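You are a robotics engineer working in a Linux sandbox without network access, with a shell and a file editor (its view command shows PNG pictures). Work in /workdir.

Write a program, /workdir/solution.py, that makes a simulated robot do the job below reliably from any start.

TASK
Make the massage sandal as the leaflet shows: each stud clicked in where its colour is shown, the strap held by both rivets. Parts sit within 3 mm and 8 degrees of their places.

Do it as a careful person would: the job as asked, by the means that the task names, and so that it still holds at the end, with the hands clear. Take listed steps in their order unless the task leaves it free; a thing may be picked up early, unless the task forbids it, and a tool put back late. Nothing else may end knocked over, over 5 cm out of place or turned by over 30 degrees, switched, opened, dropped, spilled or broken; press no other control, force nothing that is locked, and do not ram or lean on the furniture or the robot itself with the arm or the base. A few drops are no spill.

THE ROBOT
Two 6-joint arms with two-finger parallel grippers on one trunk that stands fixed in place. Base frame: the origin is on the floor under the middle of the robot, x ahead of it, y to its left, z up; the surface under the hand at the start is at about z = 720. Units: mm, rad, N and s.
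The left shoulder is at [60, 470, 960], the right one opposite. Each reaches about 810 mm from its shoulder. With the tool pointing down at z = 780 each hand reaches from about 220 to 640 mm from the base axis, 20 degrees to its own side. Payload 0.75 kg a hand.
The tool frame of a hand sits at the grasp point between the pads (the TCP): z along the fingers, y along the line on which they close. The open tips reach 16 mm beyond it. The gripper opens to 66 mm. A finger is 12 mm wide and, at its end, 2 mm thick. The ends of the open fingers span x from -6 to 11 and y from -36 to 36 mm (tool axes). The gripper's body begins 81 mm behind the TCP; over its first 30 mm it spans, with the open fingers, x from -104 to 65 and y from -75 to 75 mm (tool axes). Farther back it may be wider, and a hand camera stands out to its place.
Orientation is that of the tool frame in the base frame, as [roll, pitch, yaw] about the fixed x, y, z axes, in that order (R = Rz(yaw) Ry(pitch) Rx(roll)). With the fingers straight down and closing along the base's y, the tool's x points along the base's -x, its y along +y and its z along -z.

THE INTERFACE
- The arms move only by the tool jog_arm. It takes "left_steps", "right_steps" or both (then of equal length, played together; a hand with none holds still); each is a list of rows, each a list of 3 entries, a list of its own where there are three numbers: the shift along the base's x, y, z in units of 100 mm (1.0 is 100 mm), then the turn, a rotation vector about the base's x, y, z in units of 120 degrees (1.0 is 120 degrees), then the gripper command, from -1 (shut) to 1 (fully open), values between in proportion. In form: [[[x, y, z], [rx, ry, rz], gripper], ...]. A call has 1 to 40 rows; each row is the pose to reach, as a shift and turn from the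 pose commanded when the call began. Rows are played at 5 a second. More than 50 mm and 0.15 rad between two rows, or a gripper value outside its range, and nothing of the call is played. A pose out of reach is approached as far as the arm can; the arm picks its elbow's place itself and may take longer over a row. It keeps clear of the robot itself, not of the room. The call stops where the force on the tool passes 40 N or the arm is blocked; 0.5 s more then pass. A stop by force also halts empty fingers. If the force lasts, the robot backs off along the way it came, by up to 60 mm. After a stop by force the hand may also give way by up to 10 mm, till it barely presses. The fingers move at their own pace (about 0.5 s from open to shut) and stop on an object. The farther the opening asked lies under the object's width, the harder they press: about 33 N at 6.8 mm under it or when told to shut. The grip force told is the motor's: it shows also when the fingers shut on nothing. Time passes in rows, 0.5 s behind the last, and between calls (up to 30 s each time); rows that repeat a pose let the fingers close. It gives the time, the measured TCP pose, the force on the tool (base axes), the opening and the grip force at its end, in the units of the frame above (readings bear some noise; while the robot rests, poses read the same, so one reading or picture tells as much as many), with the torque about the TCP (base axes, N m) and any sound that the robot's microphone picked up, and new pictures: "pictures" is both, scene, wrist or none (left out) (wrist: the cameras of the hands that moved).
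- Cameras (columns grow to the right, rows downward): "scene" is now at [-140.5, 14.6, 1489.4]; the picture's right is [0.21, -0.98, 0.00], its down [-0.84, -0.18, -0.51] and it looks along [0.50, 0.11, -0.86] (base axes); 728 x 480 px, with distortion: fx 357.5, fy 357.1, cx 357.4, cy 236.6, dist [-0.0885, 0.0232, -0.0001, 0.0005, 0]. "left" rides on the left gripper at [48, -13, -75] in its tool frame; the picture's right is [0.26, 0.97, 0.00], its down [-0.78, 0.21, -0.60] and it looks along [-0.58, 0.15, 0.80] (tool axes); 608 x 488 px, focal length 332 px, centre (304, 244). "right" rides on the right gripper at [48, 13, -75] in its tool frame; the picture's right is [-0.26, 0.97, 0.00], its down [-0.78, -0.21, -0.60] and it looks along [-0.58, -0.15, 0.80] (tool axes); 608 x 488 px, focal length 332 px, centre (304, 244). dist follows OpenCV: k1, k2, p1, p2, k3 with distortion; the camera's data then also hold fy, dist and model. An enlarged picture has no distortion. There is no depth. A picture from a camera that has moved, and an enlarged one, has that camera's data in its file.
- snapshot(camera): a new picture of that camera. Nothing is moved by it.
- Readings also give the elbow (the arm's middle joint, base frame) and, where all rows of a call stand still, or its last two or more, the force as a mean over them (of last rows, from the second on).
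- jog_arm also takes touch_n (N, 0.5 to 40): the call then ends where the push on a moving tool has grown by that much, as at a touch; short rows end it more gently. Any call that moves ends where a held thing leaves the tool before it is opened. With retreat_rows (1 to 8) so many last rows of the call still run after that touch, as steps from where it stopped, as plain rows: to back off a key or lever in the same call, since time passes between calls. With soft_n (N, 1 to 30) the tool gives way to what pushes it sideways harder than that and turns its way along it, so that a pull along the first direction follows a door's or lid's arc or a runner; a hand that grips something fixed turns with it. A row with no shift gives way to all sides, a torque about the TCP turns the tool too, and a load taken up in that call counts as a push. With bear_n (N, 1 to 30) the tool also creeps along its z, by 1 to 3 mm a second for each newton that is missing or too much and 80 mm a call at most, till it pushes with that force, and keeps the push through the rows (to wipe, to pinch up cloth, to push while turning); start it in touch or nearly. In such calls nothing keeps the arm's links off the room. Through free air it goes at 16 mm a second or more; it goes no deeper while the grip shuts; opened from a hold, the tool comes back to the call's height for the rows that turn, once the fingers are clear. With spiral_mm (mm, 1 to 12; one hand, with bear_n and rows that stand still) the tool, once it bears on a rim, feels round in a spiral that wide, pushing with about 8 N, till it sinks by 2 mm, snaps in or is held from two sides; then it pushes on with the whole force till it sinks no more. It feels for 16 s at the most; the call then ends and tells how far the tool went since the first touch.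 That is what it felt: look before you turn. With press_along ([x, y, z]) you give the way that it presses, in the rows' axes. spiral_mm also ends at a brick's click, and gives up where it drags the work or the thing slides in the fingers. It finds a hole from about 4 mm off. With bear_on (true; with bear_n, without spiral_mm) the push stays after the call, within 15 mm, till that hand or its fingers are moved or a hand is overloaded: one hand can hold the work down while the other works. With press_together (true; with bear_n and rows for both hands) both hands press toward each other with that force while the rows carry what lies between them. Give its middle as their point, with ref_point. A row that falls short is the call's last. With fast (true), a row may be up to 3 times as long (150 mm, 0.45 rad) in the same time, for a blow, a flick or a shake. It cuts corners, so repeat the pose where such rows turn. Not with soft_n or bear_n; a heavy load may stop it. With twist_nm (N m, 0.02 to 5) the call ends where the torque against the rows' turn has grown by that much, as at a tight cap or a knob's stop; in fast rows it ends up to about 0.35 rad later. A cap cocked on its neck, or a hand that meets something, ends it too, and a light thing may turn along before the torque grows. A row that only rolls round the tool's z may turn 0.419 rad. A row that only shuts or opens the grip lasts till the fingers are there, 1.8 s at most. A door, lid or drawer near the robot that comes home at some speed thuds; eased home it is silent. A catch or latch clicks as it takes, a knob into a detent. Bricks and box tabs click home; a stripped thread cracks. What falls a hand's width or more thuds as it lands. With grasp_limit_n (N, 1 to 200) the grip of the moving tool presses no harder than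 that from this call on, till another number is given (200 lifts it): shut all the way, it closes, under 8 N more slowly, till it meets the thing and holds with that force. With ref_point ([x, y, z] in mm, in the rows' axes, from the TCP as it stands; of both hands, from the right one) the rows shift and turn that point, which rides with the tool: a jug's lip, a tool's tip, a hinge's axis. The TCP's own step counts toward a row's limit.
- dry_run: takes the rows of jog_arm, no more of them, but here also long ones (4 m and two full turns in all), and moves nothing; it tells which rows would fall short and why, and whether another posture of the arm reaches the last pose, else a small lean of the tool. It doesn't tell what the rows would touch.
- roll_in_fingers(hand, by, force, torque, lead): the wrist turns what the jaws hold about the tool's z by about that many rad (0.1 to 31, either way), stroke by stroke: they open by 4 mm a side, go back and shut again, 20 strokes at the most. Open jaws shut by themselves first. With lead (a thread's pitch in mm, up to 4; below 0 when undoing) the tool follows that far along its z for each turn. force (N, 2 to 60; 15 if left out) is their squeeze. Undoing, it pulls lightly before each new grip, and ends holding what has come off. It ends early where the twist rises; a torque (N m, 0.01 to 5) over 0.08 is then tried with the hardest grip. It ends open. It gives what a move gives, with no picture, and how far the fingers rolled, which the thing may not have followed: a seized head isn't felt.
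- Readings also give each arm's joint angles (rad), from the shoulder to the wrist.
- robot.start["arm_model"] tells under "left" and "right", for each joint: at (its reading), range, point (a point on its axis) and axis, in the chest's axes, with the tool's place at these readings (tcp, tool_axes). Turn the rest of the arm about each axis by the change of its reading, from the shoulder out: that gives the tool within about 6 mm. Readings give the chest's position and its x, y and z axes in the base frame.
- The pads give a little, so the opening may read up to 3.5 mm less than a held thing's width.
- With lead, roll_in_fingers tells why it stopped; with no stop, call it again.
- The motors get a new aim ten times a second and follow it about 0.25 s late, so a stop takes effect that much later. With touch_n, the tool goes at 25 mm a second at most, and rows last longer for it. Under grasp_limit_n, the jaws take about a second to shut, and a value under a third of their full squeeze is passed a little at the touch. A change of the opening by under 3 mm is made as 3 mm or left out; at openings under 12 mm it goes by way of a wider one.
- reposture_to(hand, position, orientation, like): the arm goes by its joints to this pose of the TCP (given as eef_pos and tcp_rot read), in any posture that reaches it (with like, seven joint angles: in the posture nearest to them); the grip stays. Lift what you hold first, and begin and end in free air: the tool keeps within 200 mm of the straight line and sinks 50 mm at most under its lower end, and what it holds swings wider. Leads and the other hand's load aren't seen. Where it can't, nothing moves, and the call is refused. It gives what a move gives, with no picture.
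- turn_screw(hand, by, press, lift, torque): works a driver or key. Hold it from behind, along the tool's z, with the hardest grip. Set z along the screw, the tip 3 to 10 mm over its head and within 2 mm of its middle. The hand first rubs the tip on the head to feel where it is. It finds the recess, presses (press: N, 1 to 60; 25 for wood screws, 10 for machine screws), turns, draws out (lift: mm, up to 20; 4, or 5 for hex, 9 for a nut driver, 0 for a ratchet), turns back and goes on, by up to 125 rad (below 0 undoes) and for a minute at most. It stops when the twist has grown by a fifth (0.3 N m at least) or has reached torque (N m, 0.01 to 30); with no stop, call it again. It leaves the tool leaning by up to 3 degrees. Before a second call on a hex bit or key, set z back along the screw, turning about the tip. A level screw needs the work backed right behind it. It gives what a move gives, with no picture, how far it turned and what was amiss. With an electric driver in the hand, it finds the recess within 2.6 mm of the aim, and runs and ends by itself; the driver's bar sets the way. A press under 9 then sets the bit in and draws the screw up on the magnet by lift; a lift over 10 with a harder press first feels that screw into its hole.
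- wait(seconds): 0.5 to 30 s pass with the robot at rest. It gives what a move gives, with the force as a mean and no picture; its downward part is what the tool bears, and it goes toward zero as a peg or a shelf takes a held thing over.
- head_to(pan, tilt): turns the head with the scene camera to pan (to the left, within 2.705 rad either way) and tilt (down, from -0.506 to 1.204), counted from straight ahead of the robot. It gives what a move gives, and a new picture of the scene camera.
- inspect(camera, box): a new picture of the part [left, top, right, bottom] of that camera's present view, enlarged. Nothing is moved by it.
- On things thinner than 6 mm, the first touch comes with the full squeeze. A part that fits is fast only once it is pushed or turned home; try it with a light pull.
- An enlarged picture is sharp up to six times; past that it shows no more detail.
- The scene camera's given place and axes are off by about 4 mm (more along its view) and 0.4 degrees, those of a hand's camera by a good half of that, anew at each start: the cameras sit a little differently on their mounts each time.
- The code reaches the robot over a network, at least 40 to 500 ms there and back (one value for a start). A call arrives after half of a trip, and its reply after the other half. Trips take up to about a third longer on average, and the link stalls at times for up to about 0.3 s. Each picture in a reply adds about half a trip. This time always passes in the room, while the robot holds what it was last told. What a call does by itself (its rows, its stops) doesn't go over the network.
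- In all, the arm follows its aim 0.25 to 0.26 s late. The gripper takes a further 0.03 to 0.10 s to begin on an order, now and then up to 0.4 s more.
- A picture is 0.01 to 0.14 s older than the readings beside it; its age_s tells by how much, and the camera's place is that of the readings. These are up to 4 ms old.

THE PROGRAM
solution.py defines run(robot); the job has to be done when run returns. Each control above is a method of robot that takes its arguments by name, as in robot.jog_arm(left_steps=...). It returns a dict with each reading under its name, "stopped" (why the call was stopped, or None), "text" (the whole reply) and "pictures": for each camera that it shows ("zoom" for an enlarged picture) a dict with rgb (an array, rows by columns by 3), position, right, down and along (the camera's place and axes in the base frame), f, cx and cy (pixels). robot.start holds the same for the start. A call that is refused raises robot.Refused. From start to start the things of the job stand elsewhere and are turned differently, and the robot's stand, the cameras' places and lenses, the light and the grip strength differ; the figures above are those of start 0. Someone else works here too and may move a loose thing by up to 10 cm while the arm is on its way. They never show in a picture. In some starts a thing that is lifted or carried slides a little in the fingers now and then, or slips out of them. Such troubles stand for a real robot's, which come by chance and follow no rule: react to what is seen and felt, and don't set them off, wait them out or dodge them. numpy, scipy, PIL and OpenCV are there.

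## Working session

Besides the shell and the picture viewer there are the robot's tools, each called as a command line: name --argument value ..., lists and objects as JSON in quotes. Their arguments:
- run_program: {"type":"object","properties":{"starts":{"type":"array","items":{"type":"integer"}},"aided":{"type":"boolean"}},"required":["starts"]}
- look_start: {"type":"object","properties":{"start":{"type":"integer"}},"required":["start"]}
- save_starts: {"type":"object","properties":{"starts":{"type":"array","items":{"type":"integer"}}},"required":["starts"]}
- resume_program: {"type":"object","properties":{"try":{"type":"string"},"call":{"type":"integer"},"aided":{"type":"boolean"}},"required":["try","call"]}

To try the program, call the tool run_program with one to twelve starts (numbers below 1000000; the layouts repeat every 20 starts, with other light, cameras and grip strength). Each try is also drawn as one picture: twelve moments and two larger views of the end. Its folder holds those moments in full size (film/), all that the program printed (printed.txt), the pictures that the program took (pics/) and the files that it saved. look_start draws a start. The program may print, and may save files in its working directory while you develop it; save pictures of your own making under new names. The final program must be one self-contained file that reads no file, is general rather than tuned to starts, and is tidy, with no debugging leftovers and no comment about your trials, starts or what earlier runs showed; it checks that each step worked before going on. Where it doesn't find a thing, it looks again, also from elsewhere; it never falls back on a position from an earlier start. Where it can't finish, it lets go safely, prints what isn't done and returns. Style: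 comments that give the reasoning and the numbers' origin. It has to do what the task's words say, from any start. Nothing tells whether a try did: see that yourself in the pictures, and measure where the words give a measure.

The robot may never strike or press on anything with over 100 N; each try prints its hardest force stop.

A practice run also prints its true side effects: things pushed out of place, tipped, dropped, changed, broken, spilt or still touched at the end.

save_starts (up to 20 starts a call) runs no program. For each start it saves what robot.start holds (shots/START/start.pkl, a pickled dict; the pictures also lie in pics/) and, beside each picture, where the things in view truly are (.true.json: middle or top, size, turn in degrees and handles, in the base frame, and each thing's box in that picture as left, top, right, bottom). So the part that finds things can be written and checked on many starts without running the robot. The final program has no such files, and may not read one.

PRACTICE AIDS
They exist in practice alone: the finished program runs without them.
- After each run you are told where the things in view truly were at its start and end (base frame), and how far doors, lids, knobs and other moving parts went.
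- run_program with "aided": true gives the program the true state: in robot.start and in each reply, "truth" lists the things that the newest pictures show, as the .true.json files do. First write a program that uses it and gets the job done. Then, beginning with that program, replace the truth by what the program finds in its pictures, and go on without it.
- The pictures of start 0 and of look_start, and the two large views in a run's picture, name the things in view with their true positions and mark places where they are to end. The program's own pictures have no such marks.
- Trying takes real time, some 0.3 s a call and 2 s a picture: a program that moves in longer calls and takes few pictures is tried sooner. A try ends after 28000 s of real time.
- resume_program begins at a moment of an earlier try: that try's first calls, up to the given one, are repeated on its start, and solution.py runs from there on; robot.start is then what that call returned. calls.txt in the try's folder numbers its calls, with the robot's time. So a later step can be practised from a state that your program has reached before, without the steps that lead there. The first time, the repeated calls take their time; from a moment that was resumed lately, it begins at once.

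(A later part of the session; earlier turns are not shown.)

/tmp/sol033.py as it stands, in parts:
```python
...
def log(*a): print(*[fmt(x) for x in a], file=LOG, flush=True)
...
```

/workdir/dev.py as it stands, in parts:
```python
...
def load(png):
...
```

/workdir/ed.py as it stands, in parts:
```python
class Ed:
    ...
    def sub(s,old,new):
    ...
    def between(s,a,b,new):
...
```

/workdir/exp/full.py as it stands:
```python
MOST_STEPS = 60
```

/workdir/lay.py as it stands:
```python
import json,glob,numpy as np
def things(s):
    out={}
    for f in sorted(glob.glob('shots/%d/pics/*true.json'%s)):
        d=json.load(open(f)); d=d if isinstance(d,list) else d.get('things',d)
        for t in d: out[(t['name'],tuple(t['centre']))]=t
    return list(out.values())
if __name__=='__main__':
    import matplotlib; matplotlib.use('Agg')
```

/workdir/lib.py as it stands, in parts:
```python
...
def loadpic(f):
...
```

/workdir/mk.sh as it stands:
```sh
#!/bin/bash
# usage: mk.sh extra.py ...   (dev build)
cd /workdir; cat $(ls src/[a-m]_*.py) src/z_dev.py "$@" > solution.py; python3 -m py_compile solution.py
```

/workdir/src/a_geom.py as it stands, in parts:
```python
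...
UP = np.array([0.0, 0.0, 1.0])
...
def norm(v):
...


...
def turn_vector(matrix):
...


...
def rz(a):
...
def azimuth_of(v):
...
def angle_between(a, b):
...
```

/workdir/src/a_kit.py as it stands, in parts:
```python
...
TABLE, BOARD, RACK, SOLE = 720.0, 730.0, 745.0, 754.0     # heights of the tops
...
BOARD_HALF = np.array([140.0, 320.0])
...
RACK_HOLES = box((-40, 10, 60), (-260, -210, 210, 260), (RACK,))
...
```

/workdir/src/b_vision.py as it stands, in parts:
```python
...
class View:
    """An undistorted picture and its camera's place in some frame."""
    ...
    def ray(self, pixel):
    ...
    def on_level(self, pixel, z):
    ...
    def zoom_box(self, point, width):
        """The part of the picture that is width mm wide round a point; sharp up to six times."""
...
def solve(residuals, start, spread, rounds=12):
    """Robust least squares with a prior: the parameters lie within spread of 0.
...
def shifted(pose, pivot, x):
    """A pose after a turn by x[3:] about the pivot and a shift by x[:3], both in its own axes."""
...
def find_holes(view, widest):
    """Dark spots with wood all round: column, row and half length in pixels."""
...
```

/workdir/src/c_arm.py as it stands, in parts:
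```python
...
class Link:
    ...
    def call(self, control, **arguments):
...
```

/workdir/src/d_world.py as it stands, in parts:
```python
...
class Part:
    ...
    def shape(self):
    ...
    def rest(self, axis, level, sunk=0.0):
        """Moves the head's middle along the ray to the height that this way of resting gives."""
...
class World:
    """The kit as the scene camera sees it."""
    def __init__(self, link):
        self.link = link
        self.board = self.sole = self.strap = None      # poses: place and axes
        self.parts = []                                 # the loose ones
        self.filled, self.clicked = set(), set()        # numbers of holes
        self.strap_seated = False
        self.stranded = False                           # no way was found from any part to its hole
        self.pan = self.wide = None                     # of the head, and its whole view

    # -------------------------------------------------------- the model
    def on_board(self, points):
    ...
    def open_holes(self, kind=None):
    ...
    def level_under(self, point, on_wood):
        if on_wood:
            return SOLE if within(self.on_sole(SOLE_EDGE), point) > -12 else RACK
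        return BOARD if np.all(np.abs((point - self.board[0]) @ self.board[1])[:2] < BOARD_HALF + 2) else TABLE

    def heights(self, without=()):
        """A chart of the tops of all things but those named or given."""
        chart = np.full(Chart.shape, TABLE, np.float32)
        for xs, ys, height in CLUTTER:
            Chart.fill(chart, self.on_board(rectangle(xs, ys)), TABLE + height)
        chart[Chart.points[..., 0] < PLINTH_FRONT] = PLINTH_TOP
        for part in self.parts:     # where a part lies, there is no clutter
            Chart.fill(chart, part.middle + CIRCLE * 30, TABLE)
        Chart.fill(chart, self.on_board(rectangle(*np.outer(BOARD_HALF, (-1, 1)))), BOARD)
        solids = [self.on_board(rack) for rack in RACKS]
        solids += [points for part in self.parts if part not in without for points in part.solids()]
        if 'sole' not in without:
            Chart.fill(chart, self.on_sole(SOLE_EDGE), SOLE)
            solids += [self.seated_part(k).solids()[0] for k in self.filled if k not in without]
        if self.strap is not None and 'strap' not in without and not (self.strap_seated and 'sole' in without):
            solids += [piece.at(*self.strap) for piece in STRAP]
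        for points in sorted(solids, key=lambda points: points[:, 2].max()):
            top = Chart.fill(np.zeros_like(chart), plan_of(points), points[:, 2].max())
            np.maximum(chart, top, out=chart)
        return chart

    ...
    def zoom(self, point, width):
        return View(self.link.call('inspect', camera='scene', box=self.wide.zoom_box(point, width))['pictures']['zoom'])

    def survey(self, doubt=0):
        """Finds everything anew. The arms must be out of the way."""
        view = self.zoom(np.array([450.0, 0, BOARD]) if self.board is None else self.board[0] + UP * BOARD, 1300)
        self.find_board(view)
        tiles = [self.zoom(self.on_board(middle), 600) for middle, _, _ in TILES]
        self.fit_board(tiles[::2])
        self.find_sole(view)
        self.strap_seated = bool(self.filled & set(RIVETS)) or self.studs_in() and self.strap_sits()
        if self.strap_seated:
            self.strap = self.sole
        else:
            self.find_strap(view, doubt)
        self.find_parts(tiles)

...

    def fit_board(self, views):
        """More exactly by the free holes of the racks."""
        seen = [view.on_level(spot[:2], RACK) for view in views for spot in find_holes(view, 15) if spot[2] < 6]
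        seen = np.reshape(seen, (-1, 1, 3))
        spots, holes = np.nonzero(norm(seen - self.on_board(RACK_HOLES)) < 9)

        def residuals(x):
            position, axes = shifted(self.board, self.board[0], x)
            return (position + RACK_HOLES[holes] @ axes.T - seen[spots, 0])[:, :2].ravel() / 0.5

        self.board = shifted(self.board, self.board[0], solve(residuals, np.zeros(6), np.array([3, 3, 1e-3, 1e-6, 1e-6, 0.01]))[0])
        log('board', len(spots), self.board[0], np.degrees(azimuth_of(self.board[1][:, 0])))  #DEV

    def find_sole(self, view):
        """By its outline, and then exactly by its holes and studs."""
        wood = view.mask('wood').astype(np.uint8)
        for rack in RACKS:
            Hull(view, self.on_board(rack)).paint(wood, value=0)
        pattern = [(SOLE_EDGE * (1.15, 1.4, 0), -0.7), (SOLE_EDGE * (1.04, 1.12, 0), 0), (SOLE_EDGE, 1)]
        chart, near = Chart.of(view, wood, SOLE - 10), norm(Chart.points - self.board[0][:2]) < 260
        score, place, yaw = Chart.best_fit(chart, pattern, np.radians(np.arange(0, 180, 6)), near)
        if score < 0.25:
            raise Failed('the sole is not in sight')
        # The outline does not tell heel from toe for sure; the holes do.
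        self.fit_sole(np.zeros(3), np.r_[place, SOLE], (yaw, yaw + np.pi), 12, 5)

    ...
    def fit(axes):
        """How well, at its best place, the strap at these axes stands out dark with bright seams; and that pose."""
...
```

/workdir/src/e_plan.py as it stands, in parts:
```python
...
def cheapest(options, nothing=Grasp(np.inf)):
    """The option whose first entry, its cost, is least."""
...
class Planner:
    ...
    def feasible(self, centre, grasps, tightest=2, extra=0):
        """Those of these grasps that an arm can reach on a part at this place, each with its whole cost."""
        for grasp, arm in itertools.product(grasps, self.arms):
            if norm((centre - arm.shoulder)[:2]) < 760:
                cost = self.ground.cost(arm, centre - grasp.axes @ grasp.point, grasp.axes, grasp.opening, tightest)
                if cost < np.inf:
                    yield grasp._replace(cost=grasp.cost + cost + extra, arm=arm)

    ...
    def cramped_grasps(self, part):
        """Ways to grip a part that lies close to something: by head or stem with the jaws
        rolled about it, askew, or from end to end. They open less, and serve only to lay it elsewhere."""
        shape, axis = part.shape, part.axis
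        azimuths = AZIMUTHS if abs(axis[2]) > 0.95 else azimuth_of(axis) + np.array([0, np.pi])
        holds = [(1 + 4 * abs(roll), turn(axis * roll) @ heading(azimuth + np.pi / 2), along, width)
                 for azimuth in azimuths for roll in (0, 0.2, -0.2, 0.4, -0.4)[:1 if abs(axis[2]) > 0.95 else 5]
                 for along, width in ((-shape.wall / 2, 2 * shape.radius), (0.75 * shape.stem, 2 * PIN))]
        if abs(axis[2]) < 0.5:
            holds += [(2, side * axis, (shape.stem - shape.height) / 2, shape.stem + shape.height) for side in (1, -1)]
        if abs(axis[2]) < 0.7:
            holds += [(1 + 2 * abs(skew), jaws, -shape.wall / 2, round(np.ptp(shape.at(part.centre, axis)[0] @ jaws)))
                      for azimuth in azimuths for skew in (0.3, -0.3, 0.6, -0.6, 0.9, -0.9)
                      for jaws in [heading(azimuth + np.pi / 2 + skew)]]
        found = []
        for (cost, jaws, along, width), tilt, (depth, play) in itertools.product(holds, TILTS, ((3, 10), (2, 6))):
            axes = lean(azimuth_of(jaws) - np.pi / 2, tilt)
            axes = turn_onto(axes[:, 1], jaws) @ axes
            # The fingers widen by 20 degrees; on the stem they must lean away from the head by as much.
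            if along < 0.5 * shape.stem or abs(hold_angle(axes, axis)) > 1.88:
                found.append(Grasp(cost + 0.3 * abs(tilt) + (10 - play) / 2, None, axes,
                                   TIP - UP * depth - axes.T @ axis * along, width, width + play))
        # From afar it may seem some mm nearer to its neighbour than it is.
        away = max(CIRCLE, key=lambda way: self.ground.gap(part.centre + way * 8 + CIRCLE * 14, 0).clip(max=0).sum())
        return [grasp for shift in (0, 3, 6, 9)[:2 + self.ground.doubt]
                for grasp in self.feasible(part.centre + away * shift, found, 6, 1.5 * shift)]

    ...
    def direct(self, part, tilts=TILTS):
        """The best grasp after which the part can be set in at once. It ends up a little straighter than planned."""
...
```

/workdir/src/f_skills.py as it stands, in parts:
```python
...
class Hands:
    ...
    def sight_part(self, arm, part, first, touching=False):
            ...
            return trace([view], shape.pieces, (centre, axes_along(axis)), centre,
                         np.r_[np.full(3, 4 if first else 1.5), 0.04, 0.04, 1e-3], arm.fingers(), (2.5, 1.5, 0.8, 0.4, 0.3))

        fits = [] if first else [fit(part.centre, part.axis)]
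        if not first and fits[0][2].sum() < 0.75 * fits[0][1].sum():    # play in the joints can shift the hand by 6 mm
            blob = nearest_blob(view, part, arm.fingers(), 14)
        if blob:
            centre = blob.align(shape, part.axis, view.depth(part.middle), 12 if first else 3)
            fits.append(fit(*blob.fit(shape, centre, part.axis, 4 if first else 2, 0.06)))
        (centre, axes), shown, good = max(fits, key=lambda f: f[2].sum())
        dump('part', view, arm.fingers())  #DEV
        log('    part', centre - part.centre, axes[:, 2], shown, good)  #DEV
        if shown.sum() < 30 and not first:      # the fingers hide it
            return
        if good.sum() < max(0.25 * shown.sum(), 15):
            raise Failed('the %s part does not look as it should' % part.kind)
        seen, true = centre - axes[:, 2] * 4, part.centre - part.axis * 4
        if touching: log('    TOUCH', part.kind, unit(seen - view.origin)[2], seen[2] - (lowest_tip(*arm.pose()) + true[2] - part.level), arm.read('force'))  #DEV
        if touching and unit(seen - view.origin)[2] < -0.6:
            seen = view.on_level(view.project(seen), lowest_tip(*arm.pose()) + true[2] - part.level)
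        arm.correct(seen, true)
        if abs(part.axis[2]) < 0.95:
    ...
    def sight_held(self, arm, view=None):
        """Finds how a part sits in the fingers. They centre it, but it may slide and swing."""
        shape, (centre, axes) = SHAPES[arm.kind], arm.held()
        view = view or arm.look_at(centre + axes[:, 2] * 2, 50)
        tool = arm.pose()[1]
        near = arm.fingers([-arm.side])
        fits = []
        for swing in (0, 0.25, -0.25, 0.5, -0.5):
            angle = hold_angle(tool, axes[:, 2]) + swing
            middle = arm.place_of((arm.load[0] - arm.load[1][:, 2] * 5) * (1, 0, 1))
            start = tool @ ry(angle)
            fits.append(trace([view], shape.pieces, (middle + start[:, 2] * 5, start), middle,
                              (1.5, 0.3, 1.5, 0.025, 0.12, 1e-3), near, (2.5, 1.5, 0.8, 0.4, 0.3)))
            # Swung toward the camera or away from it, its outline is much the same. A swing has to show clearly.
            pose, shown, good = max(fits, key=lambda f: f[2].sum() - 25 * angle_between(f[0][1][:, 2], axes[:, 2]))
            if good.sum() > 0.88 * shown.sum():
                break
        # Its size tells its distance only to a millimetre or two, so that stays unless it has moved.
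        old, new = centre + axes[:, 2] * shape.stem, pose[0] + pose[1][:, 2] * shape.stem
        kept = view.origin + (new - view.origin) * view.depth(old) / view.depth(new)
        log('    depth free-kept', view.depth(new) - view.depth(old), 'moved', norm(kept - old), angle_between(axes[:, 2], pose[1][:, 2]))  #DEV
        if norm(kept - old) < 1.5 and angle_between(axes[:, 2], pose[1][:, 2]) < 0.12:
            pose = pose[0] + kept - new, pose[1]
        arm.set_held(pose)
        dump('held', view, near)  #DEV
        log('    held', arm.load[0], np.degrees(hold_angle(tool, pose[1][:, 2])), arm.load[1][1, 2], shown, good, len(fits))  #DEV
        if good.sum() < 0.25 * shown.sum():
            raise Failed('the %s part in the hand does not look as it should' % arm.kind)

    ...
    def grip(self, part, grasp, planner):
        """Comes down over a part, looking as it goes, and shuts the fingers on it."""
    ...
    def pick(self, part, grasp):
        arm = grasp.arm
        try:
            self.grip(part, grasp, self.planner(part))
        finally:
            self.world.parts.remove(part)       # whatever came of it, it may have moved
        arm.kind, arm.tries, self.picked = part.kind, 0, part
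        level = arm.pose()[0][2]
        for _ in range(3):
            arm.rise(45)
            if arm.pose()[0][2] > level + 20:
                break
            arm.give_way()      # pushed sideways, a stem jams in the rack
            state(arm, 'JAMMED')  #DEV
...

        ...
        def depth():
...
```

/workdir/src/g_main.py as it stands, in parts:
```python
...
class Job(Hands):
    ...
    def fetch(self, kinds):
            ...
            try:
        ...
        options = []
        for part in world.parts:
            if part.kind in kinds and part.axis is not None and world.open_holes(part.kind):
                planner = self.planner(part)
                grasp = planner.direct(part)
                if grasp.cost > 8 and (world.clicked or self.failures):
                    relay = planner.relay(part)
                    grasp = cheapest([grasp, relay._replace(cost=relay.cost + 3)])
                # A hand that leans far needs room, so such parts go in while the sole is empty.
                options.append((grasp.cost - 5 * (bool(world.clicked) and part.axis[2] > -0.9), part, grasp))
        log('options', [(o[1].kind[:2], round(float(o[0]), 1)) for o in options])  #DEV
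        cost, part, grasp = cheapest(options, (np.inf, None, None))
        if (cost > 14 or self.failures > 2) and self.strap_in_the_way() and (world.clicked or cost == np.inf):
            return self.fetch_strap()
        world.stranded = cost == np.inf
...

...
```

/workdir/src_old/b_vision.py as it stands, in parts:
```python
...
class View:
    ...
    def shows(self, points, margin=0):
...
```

```bash
cd /workdir; python3 - <<'EOF'
import json,glob,numpy as np
for s in range(20):
    f=glob.glob('shots/%d/pics/*scene*.true.json'%s)[0]; T=json.load(open(f)); T=T if isinstance(T,list) else T.get('things',T)
    b=[t for t in T if 'board' in t['name']][0]; out=[]
    for t in T:
        if 'stud' in t['name'] or 'rivet' in t['name']:
            l=np.array(t['centre'][:2])-b['centre'][:2]; m=np.array([140,320])-abs(l)
            if m.min()<14: out.append((t['name'].split()[-3 if 'stud' in t['name'] else 0],l.tolist(),t['centre'][2],t['yaw'],t['tilt']))
    print(s,out)
EOF
cat t_plan.py
```

```text
0 [('yellow', [163.0, 227.0], 730.0, -3.0, 180), ('red', [178.0, 298.0], 731.0, 86.0, 180)]
1 [('red', [130.0, -210.0], 740.0, 88.0, 90), ('yellow', [127.0, 178.0], 738.0, -80.0, 90), ('red', [78.0, 319.0], 741.0, 81.0, 0)]
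2 [('yellow', [154.0, -230.0], 730.0, 25.0, 180), ('red', [129.0, 241.0], 741.0, -135.0, 0)]
3 [('red', [27.0, 389.0], 730.0, 61.0, 90), ('blue', [-18.0, 307.0], 736.0, -88.0, 90)]
4 [('yellow', [-64.0, 309.0], 738.0, 49.0, 90), ('red', [129.0, -235.0], 741.0, 83.0, 0), ('blue', [38.0, 316.0], 736.0, 30.0, 90), ('brass', [-14.0, -312.0], 736.0, 14.0, 90)]
5 [('red', [128.0, -211.0], 740.0, 89.0, 90), ('blue', [18.0, 307.0], 736.0, 51.0, 90)]
6 []
7 []
8 [('red', [69.0, 310.0], 741.0, 2.0, 0), ('blue', [-21.0, 319.0], 736.0, 31.0, 90)]
9 [('yellow', [-149.0, 232.0], 730.0, 180.0, 180)]
10 [('blue', [-137.0, 203.0], 736.0, 89.0, 90), ('yellow', [36.0, -307.0], 738.0, 0.0, 90), ('brass', [-24.0, -328.0], 726.0, -88.0, 90)]
11 []
12 [('yellow', [130.0, 229.0], 738.0, -55.0, 90), ('red', [139.0, 286.0], 741.0, 129.0, 0), ('brass', [-56.0, -316.0], 736.0, -57.0, 90)]
13 []
14 [('blue', [-137.0, 237.0], 736.0, 64.0, 90), ('red', [81.0, 312.0], 741.0, -63.0, 0)]
15 [('yellow', [33.0, -317.0], 738.0, 63.0, 90), ('red', [57.0, 331.0], 731.0, 54.0, 170), ('brass', [-118.0, -318.0], 736.0, -61.0, 90)]
16 [('blue', [-11.0, 317.0], 736.0, 12.0, 90)]
17 [('yellow', [140.0, -232.0], 738.0, -48.0, 90), ('brass', [-55.0, -307.0], 736.0, 52.0, 90)]
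18 [('red', [140.0, -207.0], 741.0, 127.0, 0)]
19 [('yellow', [135.0, -304.0], 738.0, 58.0, 90)]
# offline: the plan alone, on true layouts
import sys
from lib import *
from lay import things
import lib
class R:
    class Refused(Exception): pass
class Sim(Job):
    def __init__(s, n, seed=0):
        r=R(); r.start=pickle.load(open('shots/%d/start.pkl'%n,'rb')); super().__init__(r); s.rng=np.random.default_rng(seed); s.ev=[]
        for a in s.arms: a.lens=View(r.start['pictures'][a.name],*a.reading())
        w=s.world; T=things(n)
        g=lambda k:[t for t in T if k in t['name']]
        b=g('work board')[0]; w.board=np.r_[b['centre'][:2],0],rz(np.radians(b['yaw']+90))
        t=g('sandal sole')[0]; A=rz(np.radians(t['yaw'])); w.sole=np.r_[t['centre'][:2],SOLE]+A@[2,-2,0],A
        t=g('sandal strap')[0]; A=rz(np.radians(t['yaw'])); w.strap=np.array(t['centre'])-A@[22.2,0,26],A
        for t in g('massage stud')+g('brass rivet'):
            kind=[k for k in SHAPES if k in t['name']][0]; sh=SHAPES[kind]; tl=np.radians(t['tilt'])
            ax=heading(np.radians(t['yaw']-90)+np.pi*s.rng.integers(2))*np.sin(tl)-UP*np.cos(tl)
            if t['tilt']<3: ax=-UP
            c=np.array(t['centre'])+ax*(sh.height-(sh.height+sh.stem)/2)
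            p=Part(kind,c-ax*sh.height*.45,-UP,BOARD); p.centre,p.axis=c,ax; w.parts.append(p)
    def look(s): pass
    def pick(s,part,g):
        arm=g.arm; arm.tries=0; s.picked=part; s.world.parts.remove(part); arm.kind=part.kind; a=hold_angle(g.axes,part.axis); arm.load=g.point,g.axes.T@axes_along(part.axis); arm.width=g.width-1.5
        tag='' if g.opening-g.width>12 else '[%s r%d p%d]'%('stem' if g.width<6 else 'end' if abs(arm.load[1][1,2])>.9 else 'head',np.degrees(np.arcsin(g.axes[2,1])),g.opening-g.width)
        s.ev.append('%s%s%+d%s'%(arm.name[0].upper(),part.kind[:2],round(np.degrees(a)),tag))
    def lay(s,arm,position,axes):
        ax=unit(axes@arm.load[1][:,2]*(1,1,0)); c=position+axes@arm.load[0]
        s.world.parts.append(Part(arm.kind,c-ax*SHAPES[arm.kind].height*.45,-UP,BOARD).rest(ax,BOARD)); arm.kind=None; s.ev[-1]+='>lay'
    def set_in(s,arm,k,az,slant):
        a=hold_angle(np.eye(3),arm.load[1][:,2]); c=s.planner().ground.cost(arm,s.world.on_sole(s.world.seat(k))-lean(az,a)@hold_point(a),lean(az,a),2*SHAPES[arm.kind].radius+7)
        arm.kind=None; s.world.filled.add(k); s.world.clicked.add(k); s.ev[-1]+='>%d(%.0f)'%(k,c)
    def tow(s,k,grasp,pulls):
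        w=s.world; lever=complex(*HOLES[k,:2]); pin=complex(*w.on_sole(HOLES[k])[:2]); yaw=azimuth_of(w.sole[1][:,0])
        for step in np.repeat(np.array(pulls)/10,10): yaw+=(np.conj(lever*np.exp(1j*yaw))*step).imag/(75**2+abs(lever)**2); pin+=step
        c=pin-lever*np.exp(1j*yaw); w.sole=np.array([c.real,c.imag,SOLE]),rz(yaw); s.ev.append('TOW(%d,%d,%d|%.0f)'%(c.real,c.imag,np.degrees(yaw),sole_cost(w,s.arms,np.array([c]),np.array([yaw]))[0]))
    def pick_strap(s,arm,hold): arm.kind='strap'; arm.load=hold.load; arm.width=hold.width; arm.tries=0; s.ev.append(arm.name[0].upper()+'strap'+('(foot)' if hold.width<30 else ''))
    def put_strap(s,arm,pose): arm.kind=None; s.world.strap=pose; s.ev[-1]+='>aside'
    def seat_strap(s,arm): arm.kind=None; s.world.strap=s.world.sole; s.world.strap_seated=True; s.ev[-1]+='>sole'
def go(n,seed=0):
    t=time.time(); s=Sim(n,seed); np_=len(s.world.parts); end='LIMIT'
    for _ in range(32):
        keep=list(s.world.parts)
        try:
            s.step(); s.failures=0
            if s.is_done(): end='OK'; break
        except Failed as e:
          s.world.parts=keep; s.failures+=1; s.ev.append('!')
          if s.failures>2: end='FAIL %s %s'%(e,[(p.kind,np.round(p.centre).tolist(),np.round(p.axis,1).tolist()) for p in s.world.parts]); break
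    print(n,np_,' '.join(s.ev),end,'%.0fs'%(time.time()-t),flush=True); return s
if __name__=='__main__':
    for n in sys.argv[2:]: go(int(n),int(sys.argv[1]))
```

```bash
cd /workdir; cat > /tmp/p5.py <<'EOF'
from ed import Ed
with Ed('src/d_world.py') as e:
    e.sub("""        self.pan = self.wide = None                     # of the head, and its whole view
""", """        self.missed = []                                # the tool's poses at grips that failed
        self.pan = self.wide = None                     # of the head, and its whole view
        self.nearer = np.zeros(3)                       # how far the scene camera is off its given place
""")
    e.sub("""        return View(self.link.call('inspect', camera='scene', box=self.wide.zoom_box(point, width))['pictures']['zoom'])
""", """        reply = self.link.call('inspect', camera='scene', box=self.wide.zoom_box(point, width))
        return View(reply['pictures']['zoom'], -self.nearer)
""")
    e.sub("self.fit_board(tiles[::2])", "self.fit_board(tiles[::2], [view, *tiles])")
    e.between("    def fit_board(self, views):", "    def find_sole(self, view):", '''    def fit_board(self, ends, views):
        """More exactly by the free holes of the racks. Their spacing also tells the camera's true distance."""
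        seen = [view.on_level(spot[:2], RACK) for view in ends for spot in find_holes(view, 15) if spot[2] < 6]
        seen, middle = np.reshape(seen, (-1, 1, 3)), self.board[0] + UP * RACK
        spots, holes = np.nonzero(norm(seen - self.on_board(RACK_HOLES)) < 12)

        def residuals(x):
            position, axes = shifted(self.board, self.board[0], x[:6])
            return (position + RACK_HOLES[holes] @ axes.T * (1 + x[6]) - seen[spots, 0])[:, :2].ravel() / 0.5

        x, misses = solve(residuals, np.zeros(7), np.array([3, 3, 1e-3, 1e-6, 1e-6, 0.01, 0.01]))
        self.board, step = shifted(self.board, self.board[0], x[:6]), (middle - views[0].origin) * x[6]
        self.nearer = self.nearer + step
        for view in views:
            view.origin = view.origin + step
        log('board', len(spots), self.board[0], np.degrees(azimuth_of(self.board[1][:, 0])), self.nearer, np.abs(misses).max(initial=0) / 2)  #DEV

''')
    e.sub('''    def heights(self, without=()):''', '''    def on_the_brink(self, part):
        """Whether a part lies so near the board's front edge that a jolt could roll it off to the floor."""
        return (part.level == BOARD and abs(part.axis[2]) < 0.5
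                and (part.middle - self.board[0]) @ self.board[1][:, 0] < 10 - BOARD_HALF[0])

    def heights(self, without=()):''')
    e.sub("BOARD_HALF + 2) else TABLE", "BOARD_HALF + 3) else TABLE")
with Ed('src/g_main.py') as e:
    e.between("        for part in world.parts:\n            if part.kind in kinds", "        log('options'", """        for part in world.parts:
            if part.axis is None or not world.open_holes(part.kind):
                continue
            urgent = world.on_the_brink(part)
            if part.kind in kinds or urgent:
                planner = self.planner(part)
                grasp = planner.direct(part)
                if grasp.cost > 8 and (world.clicked or self.failures or urgent):
                    relay = planner.relay(part)
                    grasp = cheapest([grasp, relay._replace(cost=relay.cost + 3)])
                # A hand that leans far needs room, so such parts go in while the sole is empty.
                options.append((grasp.cost - 5 * (bool(world.clicked) and part.axis[2] > -0.9) - 30 * urgent, part, grasp))
""")
with Ed('src/e_plan.py') as e:
    e.sub("(1 + 2 * abs(skew), jaws", "(2.5 + 3 * abs(skew), jaws")
    e.sub("""                cost = self.ground.cost(arm, centre - grasp.axes @ grasp.point, grasp.axes, grasp.opening, tightest)
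                if cost < np.inf:
""", """                position = centre - grasp.axes @ grasp.point
                cost = self.ground.cost(arm, position, grasp.axes, grasp.opening, tightest)
                if cost < np.inf:
                    cost += 4 * sum(norm(place - position) < 15 and norm(turn_vector(axes.T @ grasp.axes)) < 0.25
                                    for place, axes in self.world.missed)
""")
with Ed('src/f_skills.py') as e:
    e.sub("""            self.grip(part, grasp, self.planner(part))
        finally:
""", """            self.grip(part, grasp, self.planner(part))
        except Failed:
            self.world.missed.append((part.centre - grasp.axes @ grasp.point, grasp.axes))
            raise
        finally:
""")
    e.sub("""            fits.append(fit(*blob.fit(shape, centre, part.axis, 4 if first else 2, 0.06)))
        (centre, axes), shown, good = max(fits, key=lambda f: f[2].sum())
""", """            fits.append(fit(*blob.fit(shape, centre, part.axis, 4 if first else 2, 0.06)))
            if fits[-1][2].sum() < 0.75 * fits[-1][1].sum():    # where it mirrors wood, a part loses its colour
                fits.append(fit(view.origin + view.ray(blob.middle) * view.depth(part.middle) + part.centre - part.middle,
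                                part.axis))
        (centre, axes), shown, good = max(fits, key=lambda f: f[2].sum())
""")
    e.sub("""        for swing in (0, 0.25, -0.25, 0.5, -0.5):
""", """        # Seen end on, with its stem hidden, only a large swing shows.
        end_on = angle_between(centre - view.origin, axes[:, 2]) < 0.35
        for swing in (0, 0.5, -0.5) if end_on else (0, 0.25, -0.25, 0.5, -0.5):
""")
    e.sub("(1.5, 0.3, 1.5, 0.025, 0.12, 1e-3), near", "(1.5, 0.3, 1.5, *((0.003, 0.003) if end_on else (0.025, 0.12)), 1e-3), near")
EOF
PYTHONPATH=. python3 /tmp/p5.py; sed -n 1,66p src/b_vision.py;  (timeout 500 python3 t_plan.py 1 14 10 > /tmp/a.txt & timeout 500 python3 t_plan.py 2 14 10 > /tmp/b.txt; wait; tail -n 4 /tmp/a.txt /tmp/b.txt | cut -c1-330)
```

```text
# ---------------------------------------------------------------- pictures
class View:
    """An undistorted picture and its camera's place in some frame."""

    def __init__(self, picture, position=np.zeros(3), axes=np.eye(3)):
        """Position and axes are those of the wanted frame in the base frame."""
        self.rgb = np.asarray(picture['rgb'], np.float32)
        self.f = float(picture['f'])
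        self.centre = np.array([picture['cx'], picture['cy']]) - 0.5   # to pixel middles
        self.size = np.array(self.rgb.shape[1::-1])
        u, _, v = np.linalg.svd(np.array([picture[k] for k in ('right', 'down', 'along')], float).T)
        self.origin, self.axes = axes.T @ (picture['position'] - position), axes.T @ u @ v
        self.masks = {}

    def depth(self, points):
        return (points - self.origin) @ self.axes[:, 2]

    def project(self, points):
        v = (points - self.origin) @ self.axes
        return self.centre + self.f * v[..., :2] / np.maximum(v[..., 2:], 1.0)

    def ray(self, pixel):
        d = (np.asarray(pixel, float) - self.centre) / self.f
        return np.concatenate([d, np.ones(d.shape[:-1] + (1,))], -1) @ self.axes.T

    def on_level(self, pixel, z):
        d = self.ray(pixel)
        return self.origin + d * (z - self.origin[2]) / d[..., 2:]

    def scale(self, points):
        """Pixels per mm at these points."""
        return self.f / np.maximum(self.depth(points), 1.0)

    def inside(self, pixels, margin=0):
        return np.all((pixels >= margin) & (pixels < self.size - margin), -1)

    def sample(self, pixels, image=None):
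        """The picture, or an image of its size, at a table of pixels."""
        return cv2.remap(np.asarray(self.rgb if image is None else image, np.float32), pixels.astype(np.float32),
                         None, cv2.INTER_LINEAR, borderMode=cv2.BORDER_REPLICATE)

    def zoom_box(self, point, width):
        """The part of the picture that is width mm wide round a point; sharp up to six times."""
        half = np.clip(width * self.scale(point) / self.size[0], 1 / 6, 0.98) * self.size / 2
        middle = np.clip(self.project(point), half, self.size - half)
        return np.r_[middle - half, middle + half].astype(int).tolist()

    def mask(self, colour):
        """Pixels of this colour, told by ratios so that shade does not matter.

        With a = log(R/G) and b = log(B/G), grey is at (0, 0), wood on the line
        b = -1.5 a, yellow and brass near (0.3, -1.2), red at (1.1, -0.1) and blue
        at (-0.5, 0.5). The limits lie about a third of the way to each."""
        if not self.masks:
            logs = np.log(cv2.GaussianBlur(self.rgb, (0, 0), 0.9) + 8)
            a = logs[..., 0] - logs[..., 1] + 0.04      # the board's grey is a little blue
            b = logs[..., 2] - logs[..., 1] - 0.02
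            yellow = (-b - 1.6 * a > 0.2) & (b < -0.4) & (a > 0.05)
            self.masks = {'yellow': yellow, 'brass': yellow,
                          'red': (a + 0.66 * b > 0.33) & (a > 0.4),
                          'blue': (b - a > 0.45) & (b > 0.2),
                          'wood': (a > 0.13) & (b < -0.16) & (np.abs(b + 1.5 * a) < 0.22)}
        return self.masks[colour]

==> /tmp/a.txt <==
14 12 Lbl-100>lay Lye+20>1(0) TOW(374,-102,35|1) Lbl+50>9(1) Rye+20>8(0) Rre+20>7(0) Rbl+20>5(0) Lre+30>3(1) Lye-100>lay Lye+50>6(3) Lre+40>0(3) Rye-80[head r0 p10]>lay Rye+50>4(0) Rstrap>aside Lbl+90>lay Rbl+50>2(0) Rstrap>sole Rbr+50>11(1) Rbr+20>10(1) OK 36s
10 12 Lbl-100>lay Lbl+20>9(0) Lstrap>aside TOW(359,72,124|1) Lbl+50>2(0) Rre+20>0(0) Lre+20>3(0) Lre+20>7(0) Rbl+30>5(0) Lye-120>lay Lye+50>4(0) Rye-90>lay Lye+50>8(0) Rye-80[head r-11 p10]>lay Lye+50>6(0) Lye+110[stem r0 p10]>lay Lye+50>1(inf) Lstrap>sole Rbr+80>lay Rbr+50>11(2) Rbr+110[stem r0 p10]>lay Rbr+50>10(2) OK 46s

==> /tmp/b.txt <==
14 12 Lbl+80>lay Lye+20>1(0) TOW(374,-102,35|1) Lbl+50>9(1) Rye+20>8(0) Rre+20>7(0) Rbl+20>5(0) Lre+30>3(1) Lye+80>lay Lye+50>6(3) Lre+40>0(3) Rye+123[end r0 p10]>lay Rye+50>4(0) Rstrap>aside Lbl-100>lay Rbl+50>2(0) Rstrap>sole Rbr+50>11(1) Rbr+120>lay Rbr+50>10(4) OK 36s
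10 12 Lbl+60>lay Lbl+20>9(0) Lstrap>aside TOW(357,107,125|1) Lye+50>4(0) Rbl+50>2(1) Lre+20>0(0) Rye+80>lay Rye+50>1(0) Lre+20>3(0) Rbl+30>5(1) Rye+100[head r-11 p10]>lay Lye+50>8(0) Rre+40>7(2) Lye+130>lay Lye+50>6(0) Lstrap>sole Rbr+50>10(2) Rbr+110[stem r0 p10]>lay Rbr+50>11(4) OK 33s
```

```bash
cd /workdir; cat > t_b.py <<'EOF'
from lib import *
from lay import things
import lib
for d in sorted(glob.glob('runs/03[356]_*'),key=lambda d:d[-2:]):
    z=sorted(glob.glob(d+'/pics/0*_zoom.png'))[:6]; w=World(None); it=iter(z)
    w.zoom=lambda p,wd: View(loadpic(next(it)),-w.nearer); w.find_strap=lambda *a: None
    out=[]; lib.log=lambda *a: out.append(a); lib.dump=lambda *a,**k:None
    w.survey(); T=things(int(d[-2:])%20); b=[t for t in T if 'work board' in t['name']][0]; B=rz(np.radians(b['yaw']+90))
    E=[]
    for p in w.parts:
        t=min(T,key=lambda t:norm(t['centre']-p.middle))
        if t['tilt']==0 and norm(t['centre']-p.middle)<20:
            p.rest(-UP,p.level,p.shape.stem*(p.level>BOARD))
            E.append(((p.middle-w.board[0])@w.board[1]-(np.array(t['centre'])-b['centre'])@B)[:2])
    o=out[0]; print(d[5:],o[1],np.round(o[2][:2]-b['centre'][:2],1),'nearer',np.round(o[4][2],1),'res %.1f'%o[5],'part err max',np.abs(E).max(0).round(1),len(w.parts))
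EOF
python3 t_b.py
```

```text
Traceback (most recent call last):
  File "/workdir/t_b.py", line 8, in <module>
    w.survey(); T=things(int(d[-2:])%20); b=[t for t in T if 'work board' in t['name']][0]; B=rz(np.radians(b['yaw']+90))
    ~~~~~~~~^^
  File "<string>", line 1306, in survey
  File "<string>", line 1356, in find_sole
  File "<string>", line 1367, in fit_sole
  File "<string>", line 28, in truth
AttributeError: 'NoneType' object has no attribute 'last'
```

```bash
cd /workdir; sed -i 's/^import lib$/import lib; lib.truth=lambda *a: None/' t_b.py; python3 t_b.py
```

```text
033_start20 7 [ 4.9 -6.1] nearer 5.9 res 0.2 part err max [0.9 0.4] 12
033_start21 8 [-5.2  0.7] nearer 0.8 res 0.2 part err max [1.  0.7] 12
033_start22 9 [-6.8  2. ] nearer 1.5 res 0.2 part err max [1.  0.9] 12
033_start23 8 [  4.2 -10.5] nearer -7.5 res 0.6 part err max [0.5 0.6] 12
033_start24 10 [2.  2.2] nearer -0.9 res 0.1 part err max [1.4 0.6] 12
035_start25 10 [ 5.2 -1.5] nearer 0.1 res 0.2 part err max [1.6 0.8] 12
033_start26 8 [5.7 7. ] nearer -5.0 res 0.2 part err max [1.1 0.6] 12
035_start27 9 [-3.8 -4.2] nearer 8.4 res 0.3 part err max [1.5 0.7] 12
036_start27 9 [-3.7 -4.3] nearer 8.3 res 0.3 part err max [1.5 0.7] 12
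035_start28 10 [8.8 7.9] nearer 0.1 res 0.3 part err max [1.  0.4] 12
036_start28 10 [8.7 7.9] nearer -0.1 res 0.3 part err max [0.8 0.5] 12
035_start29 9 [4.3 3.5] nearer -4.0 res 0.5 part err max [2.5 1.3] 12
035_start30 9 [-4.4 -3.7] nearer 2.4 res 0.3 part err max [1.2 1. ] 12
035_start31 8 [-2.9 -1.4] nearer 0.0 res 0.2 part err max [1.  0.5] 12
035_start32 8 [2.4 1. ] nearer -0.8 res 0.2 part err max [1.6 1.5] 12
035_start33 10 [-3.3 -2.7] nearer 8.7 res 0.4 part err max [1.4 0.9] 12
036_start34 7 [-1.3  2. ] nearer -6.9 res 0.2 part err max [0.9 0.8] 12
036_start35 10 [0.5 1. ] nearer 1.3 res 0.2 part err max [0.9 0.4] 12
036_start36 9 [-0.2  3.5] nearer 4.8 res 0.3 part err max [2.3 0.7] 12
036_start37 7 [5.2 2. ] nearer -11.0 res 0.3 part err max [0.9 0.4] 12
036_start38 9 [-4.3 -2.1] nearer -3.8 res 0.2 part err max [3.3 0.9] 12
036_start39 8 [7.9 2.8] nearer -5.6 res 0.2 part err max [2.3 1.2] 12
```

```bash
cd /workdir; python3 - <<'EOF'
from lib import *
from lay import things
ims=[]
print([ (t['name'],t['centre'],t.get('size')) for t in things(14) if 'leaf' in t['name']])
for n in range(20,40):
    d=sorted(glob.glob('runs/03[356]_start%d'%n))[-1]
    v=load(d+'/pics/006_scene.png'); im=v.rgb[...,::-1].astype(np.uint8)
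    if n==20:
        pass
    ref=cv2.imread('runs/036_start34/pics/006_scene.png')[115:200,350:465]
    s=cv2.matchTemplate(im,ref,cv2.TM_CCOEFF_NORMED); y,x=np.unravel_index(s.argmax(),s.shape)
    c=cv2.resize(im[y+6:y+44,x+34:x+84],None,fx=5.5,fy=5.5,interpolation=cv2.INTER_CUBIC); cv2.putText(c,'%d %.2f'%(n,s.max()),(4,200),0,.5,(0,0,0),1); ims.append(c)
cv2.imwrite('v/a.png',np.vstack([np.hstack(ims[k:k+5]) for k in range(0,20,5)]))
EOF
```

```text
[]Traceback (most recent call last):
  File "<stdin>", line 7, in <module>
  File "/workdir/lib.py", line 11, in load
    def load(f): return View(loadpic(f))
                             ~~~~~~~^^^
  File "/workdir/lib.py", line 10, in loadpic
    d=json.load(open(f.replace('.png','.json'))); d['rgb']=np.array(Image.open(f).convert('RGB')); return d
                ~~~~^^^^^^^^^^^^^^^^^^^^^^^^^^^
FileNotFoundError: [Errno 2] No such file or directory: 'runs/033_start21/pics/006_scene.json'
```

View /workdir/v/a.png

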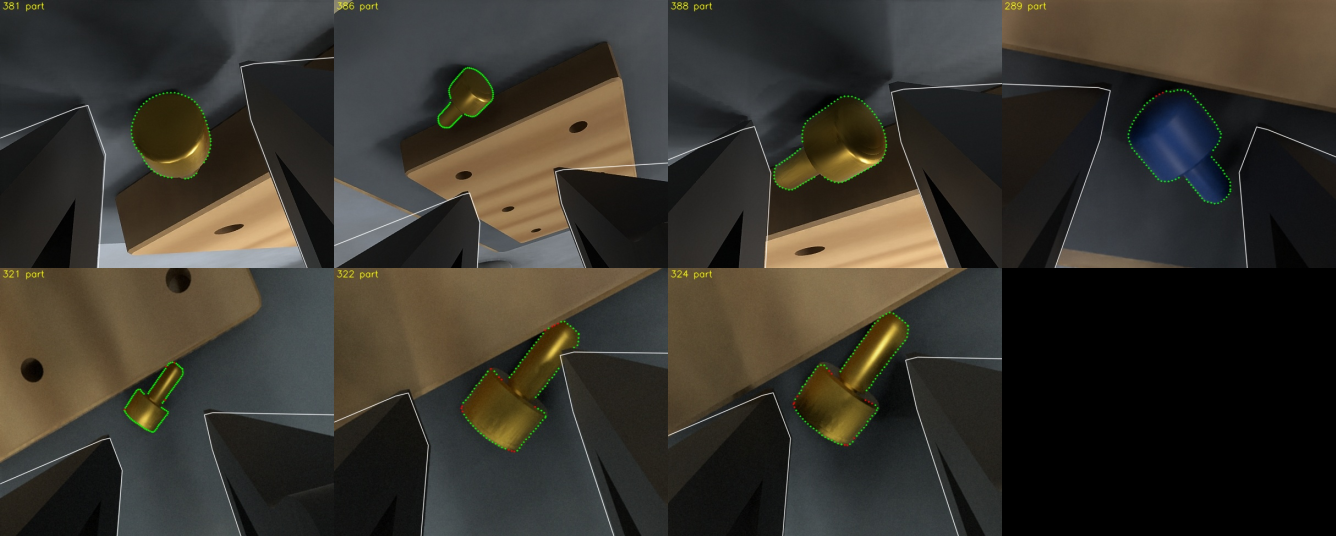

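```bash
cd /workdir; python3 - <<'EOF'
from lib import *
ims=[]
sc=lambda d: sorted(glob.glob(d+'/pics/0*_scene.png'))[1]
ref=cv2.imread(sc('runs/036_start34'))[115:200,350:465]
for n in range(20,40):
    d=sorted(glob.glob('runs/03[356]_start%d'%n))[-1]
    im=cv2.imread(sc(d))
    s=cv2.matchTemplate(im,ref,cv2.TM_CCOEFF_NORMED); y,x=np.unravel_index(s.argmax(),s.shape)
    c=cv2.resize(im[y+6:y+44,x+34:x+84],None,fx=5.5,fy=5.5,interpolation=cv2.INTER_CUBIC); cv2.putText(c,'%d %.2f'%(n,s.max()),(4,200),0,.5,(0,0,0),1); ims.append(c)
cv2.imwrite('v/a.png',np.vstack([np.hstack(ims[k:k+5]) for k in range(0,20,5)]))
EOF
```

```text
(no output)
```

View /workdir/v/a.png

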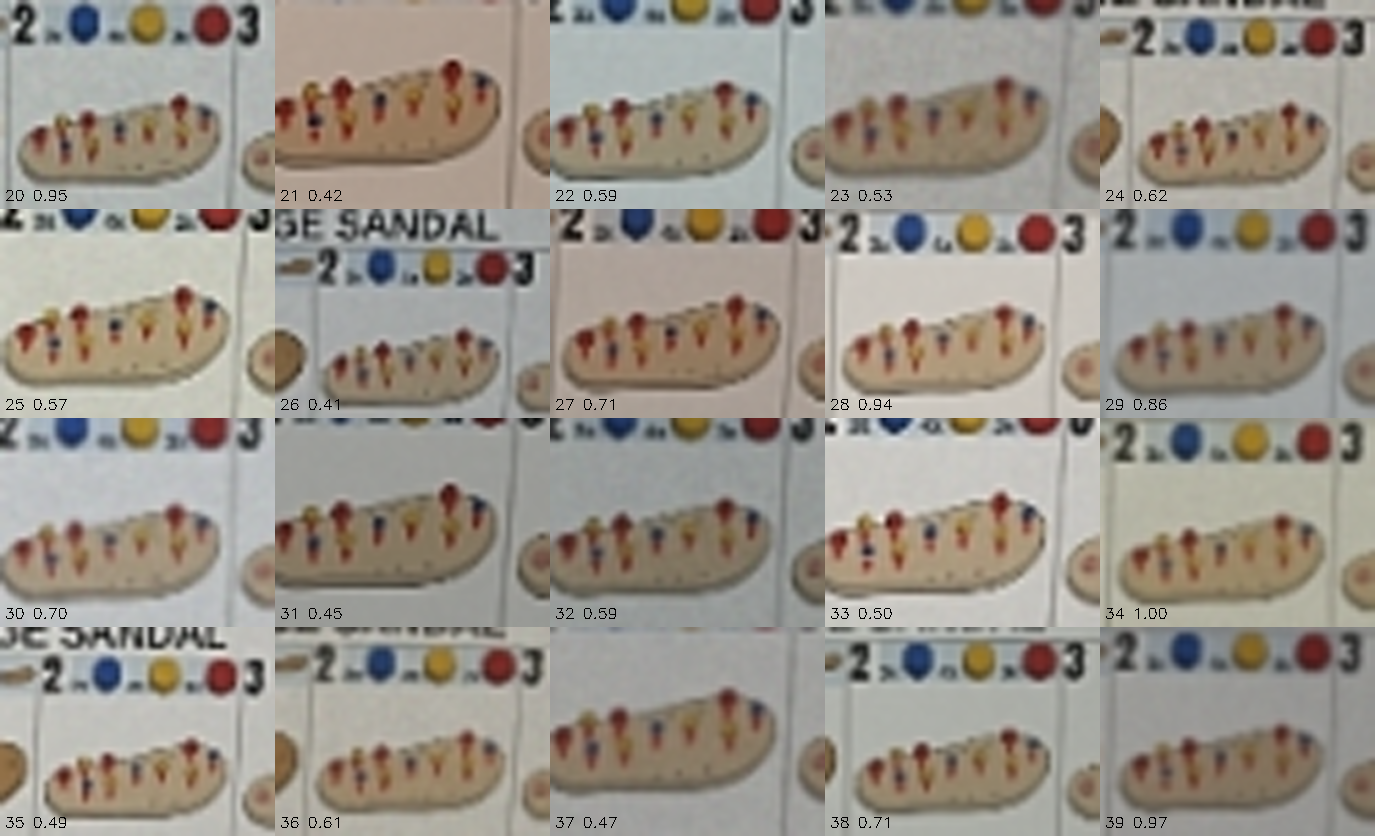

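```bash
cd /workdir; cat > final.sh <<'EOF'
#!/bin/bash
cd /workdir; cat $(ls src/[a-m]_*.py) | grep -v '#DEV' > ${1:-solution.py}; python3 -m py_compile ${1:-solution.py}; wc -l ${1:-solution.py}
EOF
chmod +x final.sh; ./final.sh /tmp/final.py; python3 -m pyflakes /tmp/final.py 2>&1 | head; grep -nE "\b(log|dump|state|truth)\(" /tmp/final.py | grep -v np.log; sed -n 1,30p /tmp/final.py; rm -rf /tmp/src036; cp -r src /tmp/src036; ./mk.sh exp/full.py; df -h /workdir | tail -1; du -sh runs
```

```text
2685 /tmp/final.py
python3.13: No module named pyflakes
255:        With a = log(R/G) and b = log(B/G), grey is at (0, 0), wood on the line
"""Assembles the massage sandal of the leaflet: ten studs, the strap, two rivets."""
import collections
import functools
import itertools

import cv2
import numpy as np
from scipy.ndimage import map_coordinates
from scipy.optimize import lsq_linear
from scipy.spatial.transform import Rotation

# ---------------------------------------------------------------- geometry
UP = np.array([0.0, 0.0, 1.0])
DOWN = np.diag([-1.0, 1.0, -1.0])


def norm(v):
    return np.linalg.norm(v, axis=-1)


def unit(v):
    return np.asarray(v, float) / norm(v)


def wrap(angle):
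    return (angle + np.pi) % (2 * np.pi) - np.pi


def turn(vector):
    return cv2.Rodrigues(np.asarray(vector, float))[0]
/dev/vda        252G  6.5G   75G   9% /
5.1G	runs
```

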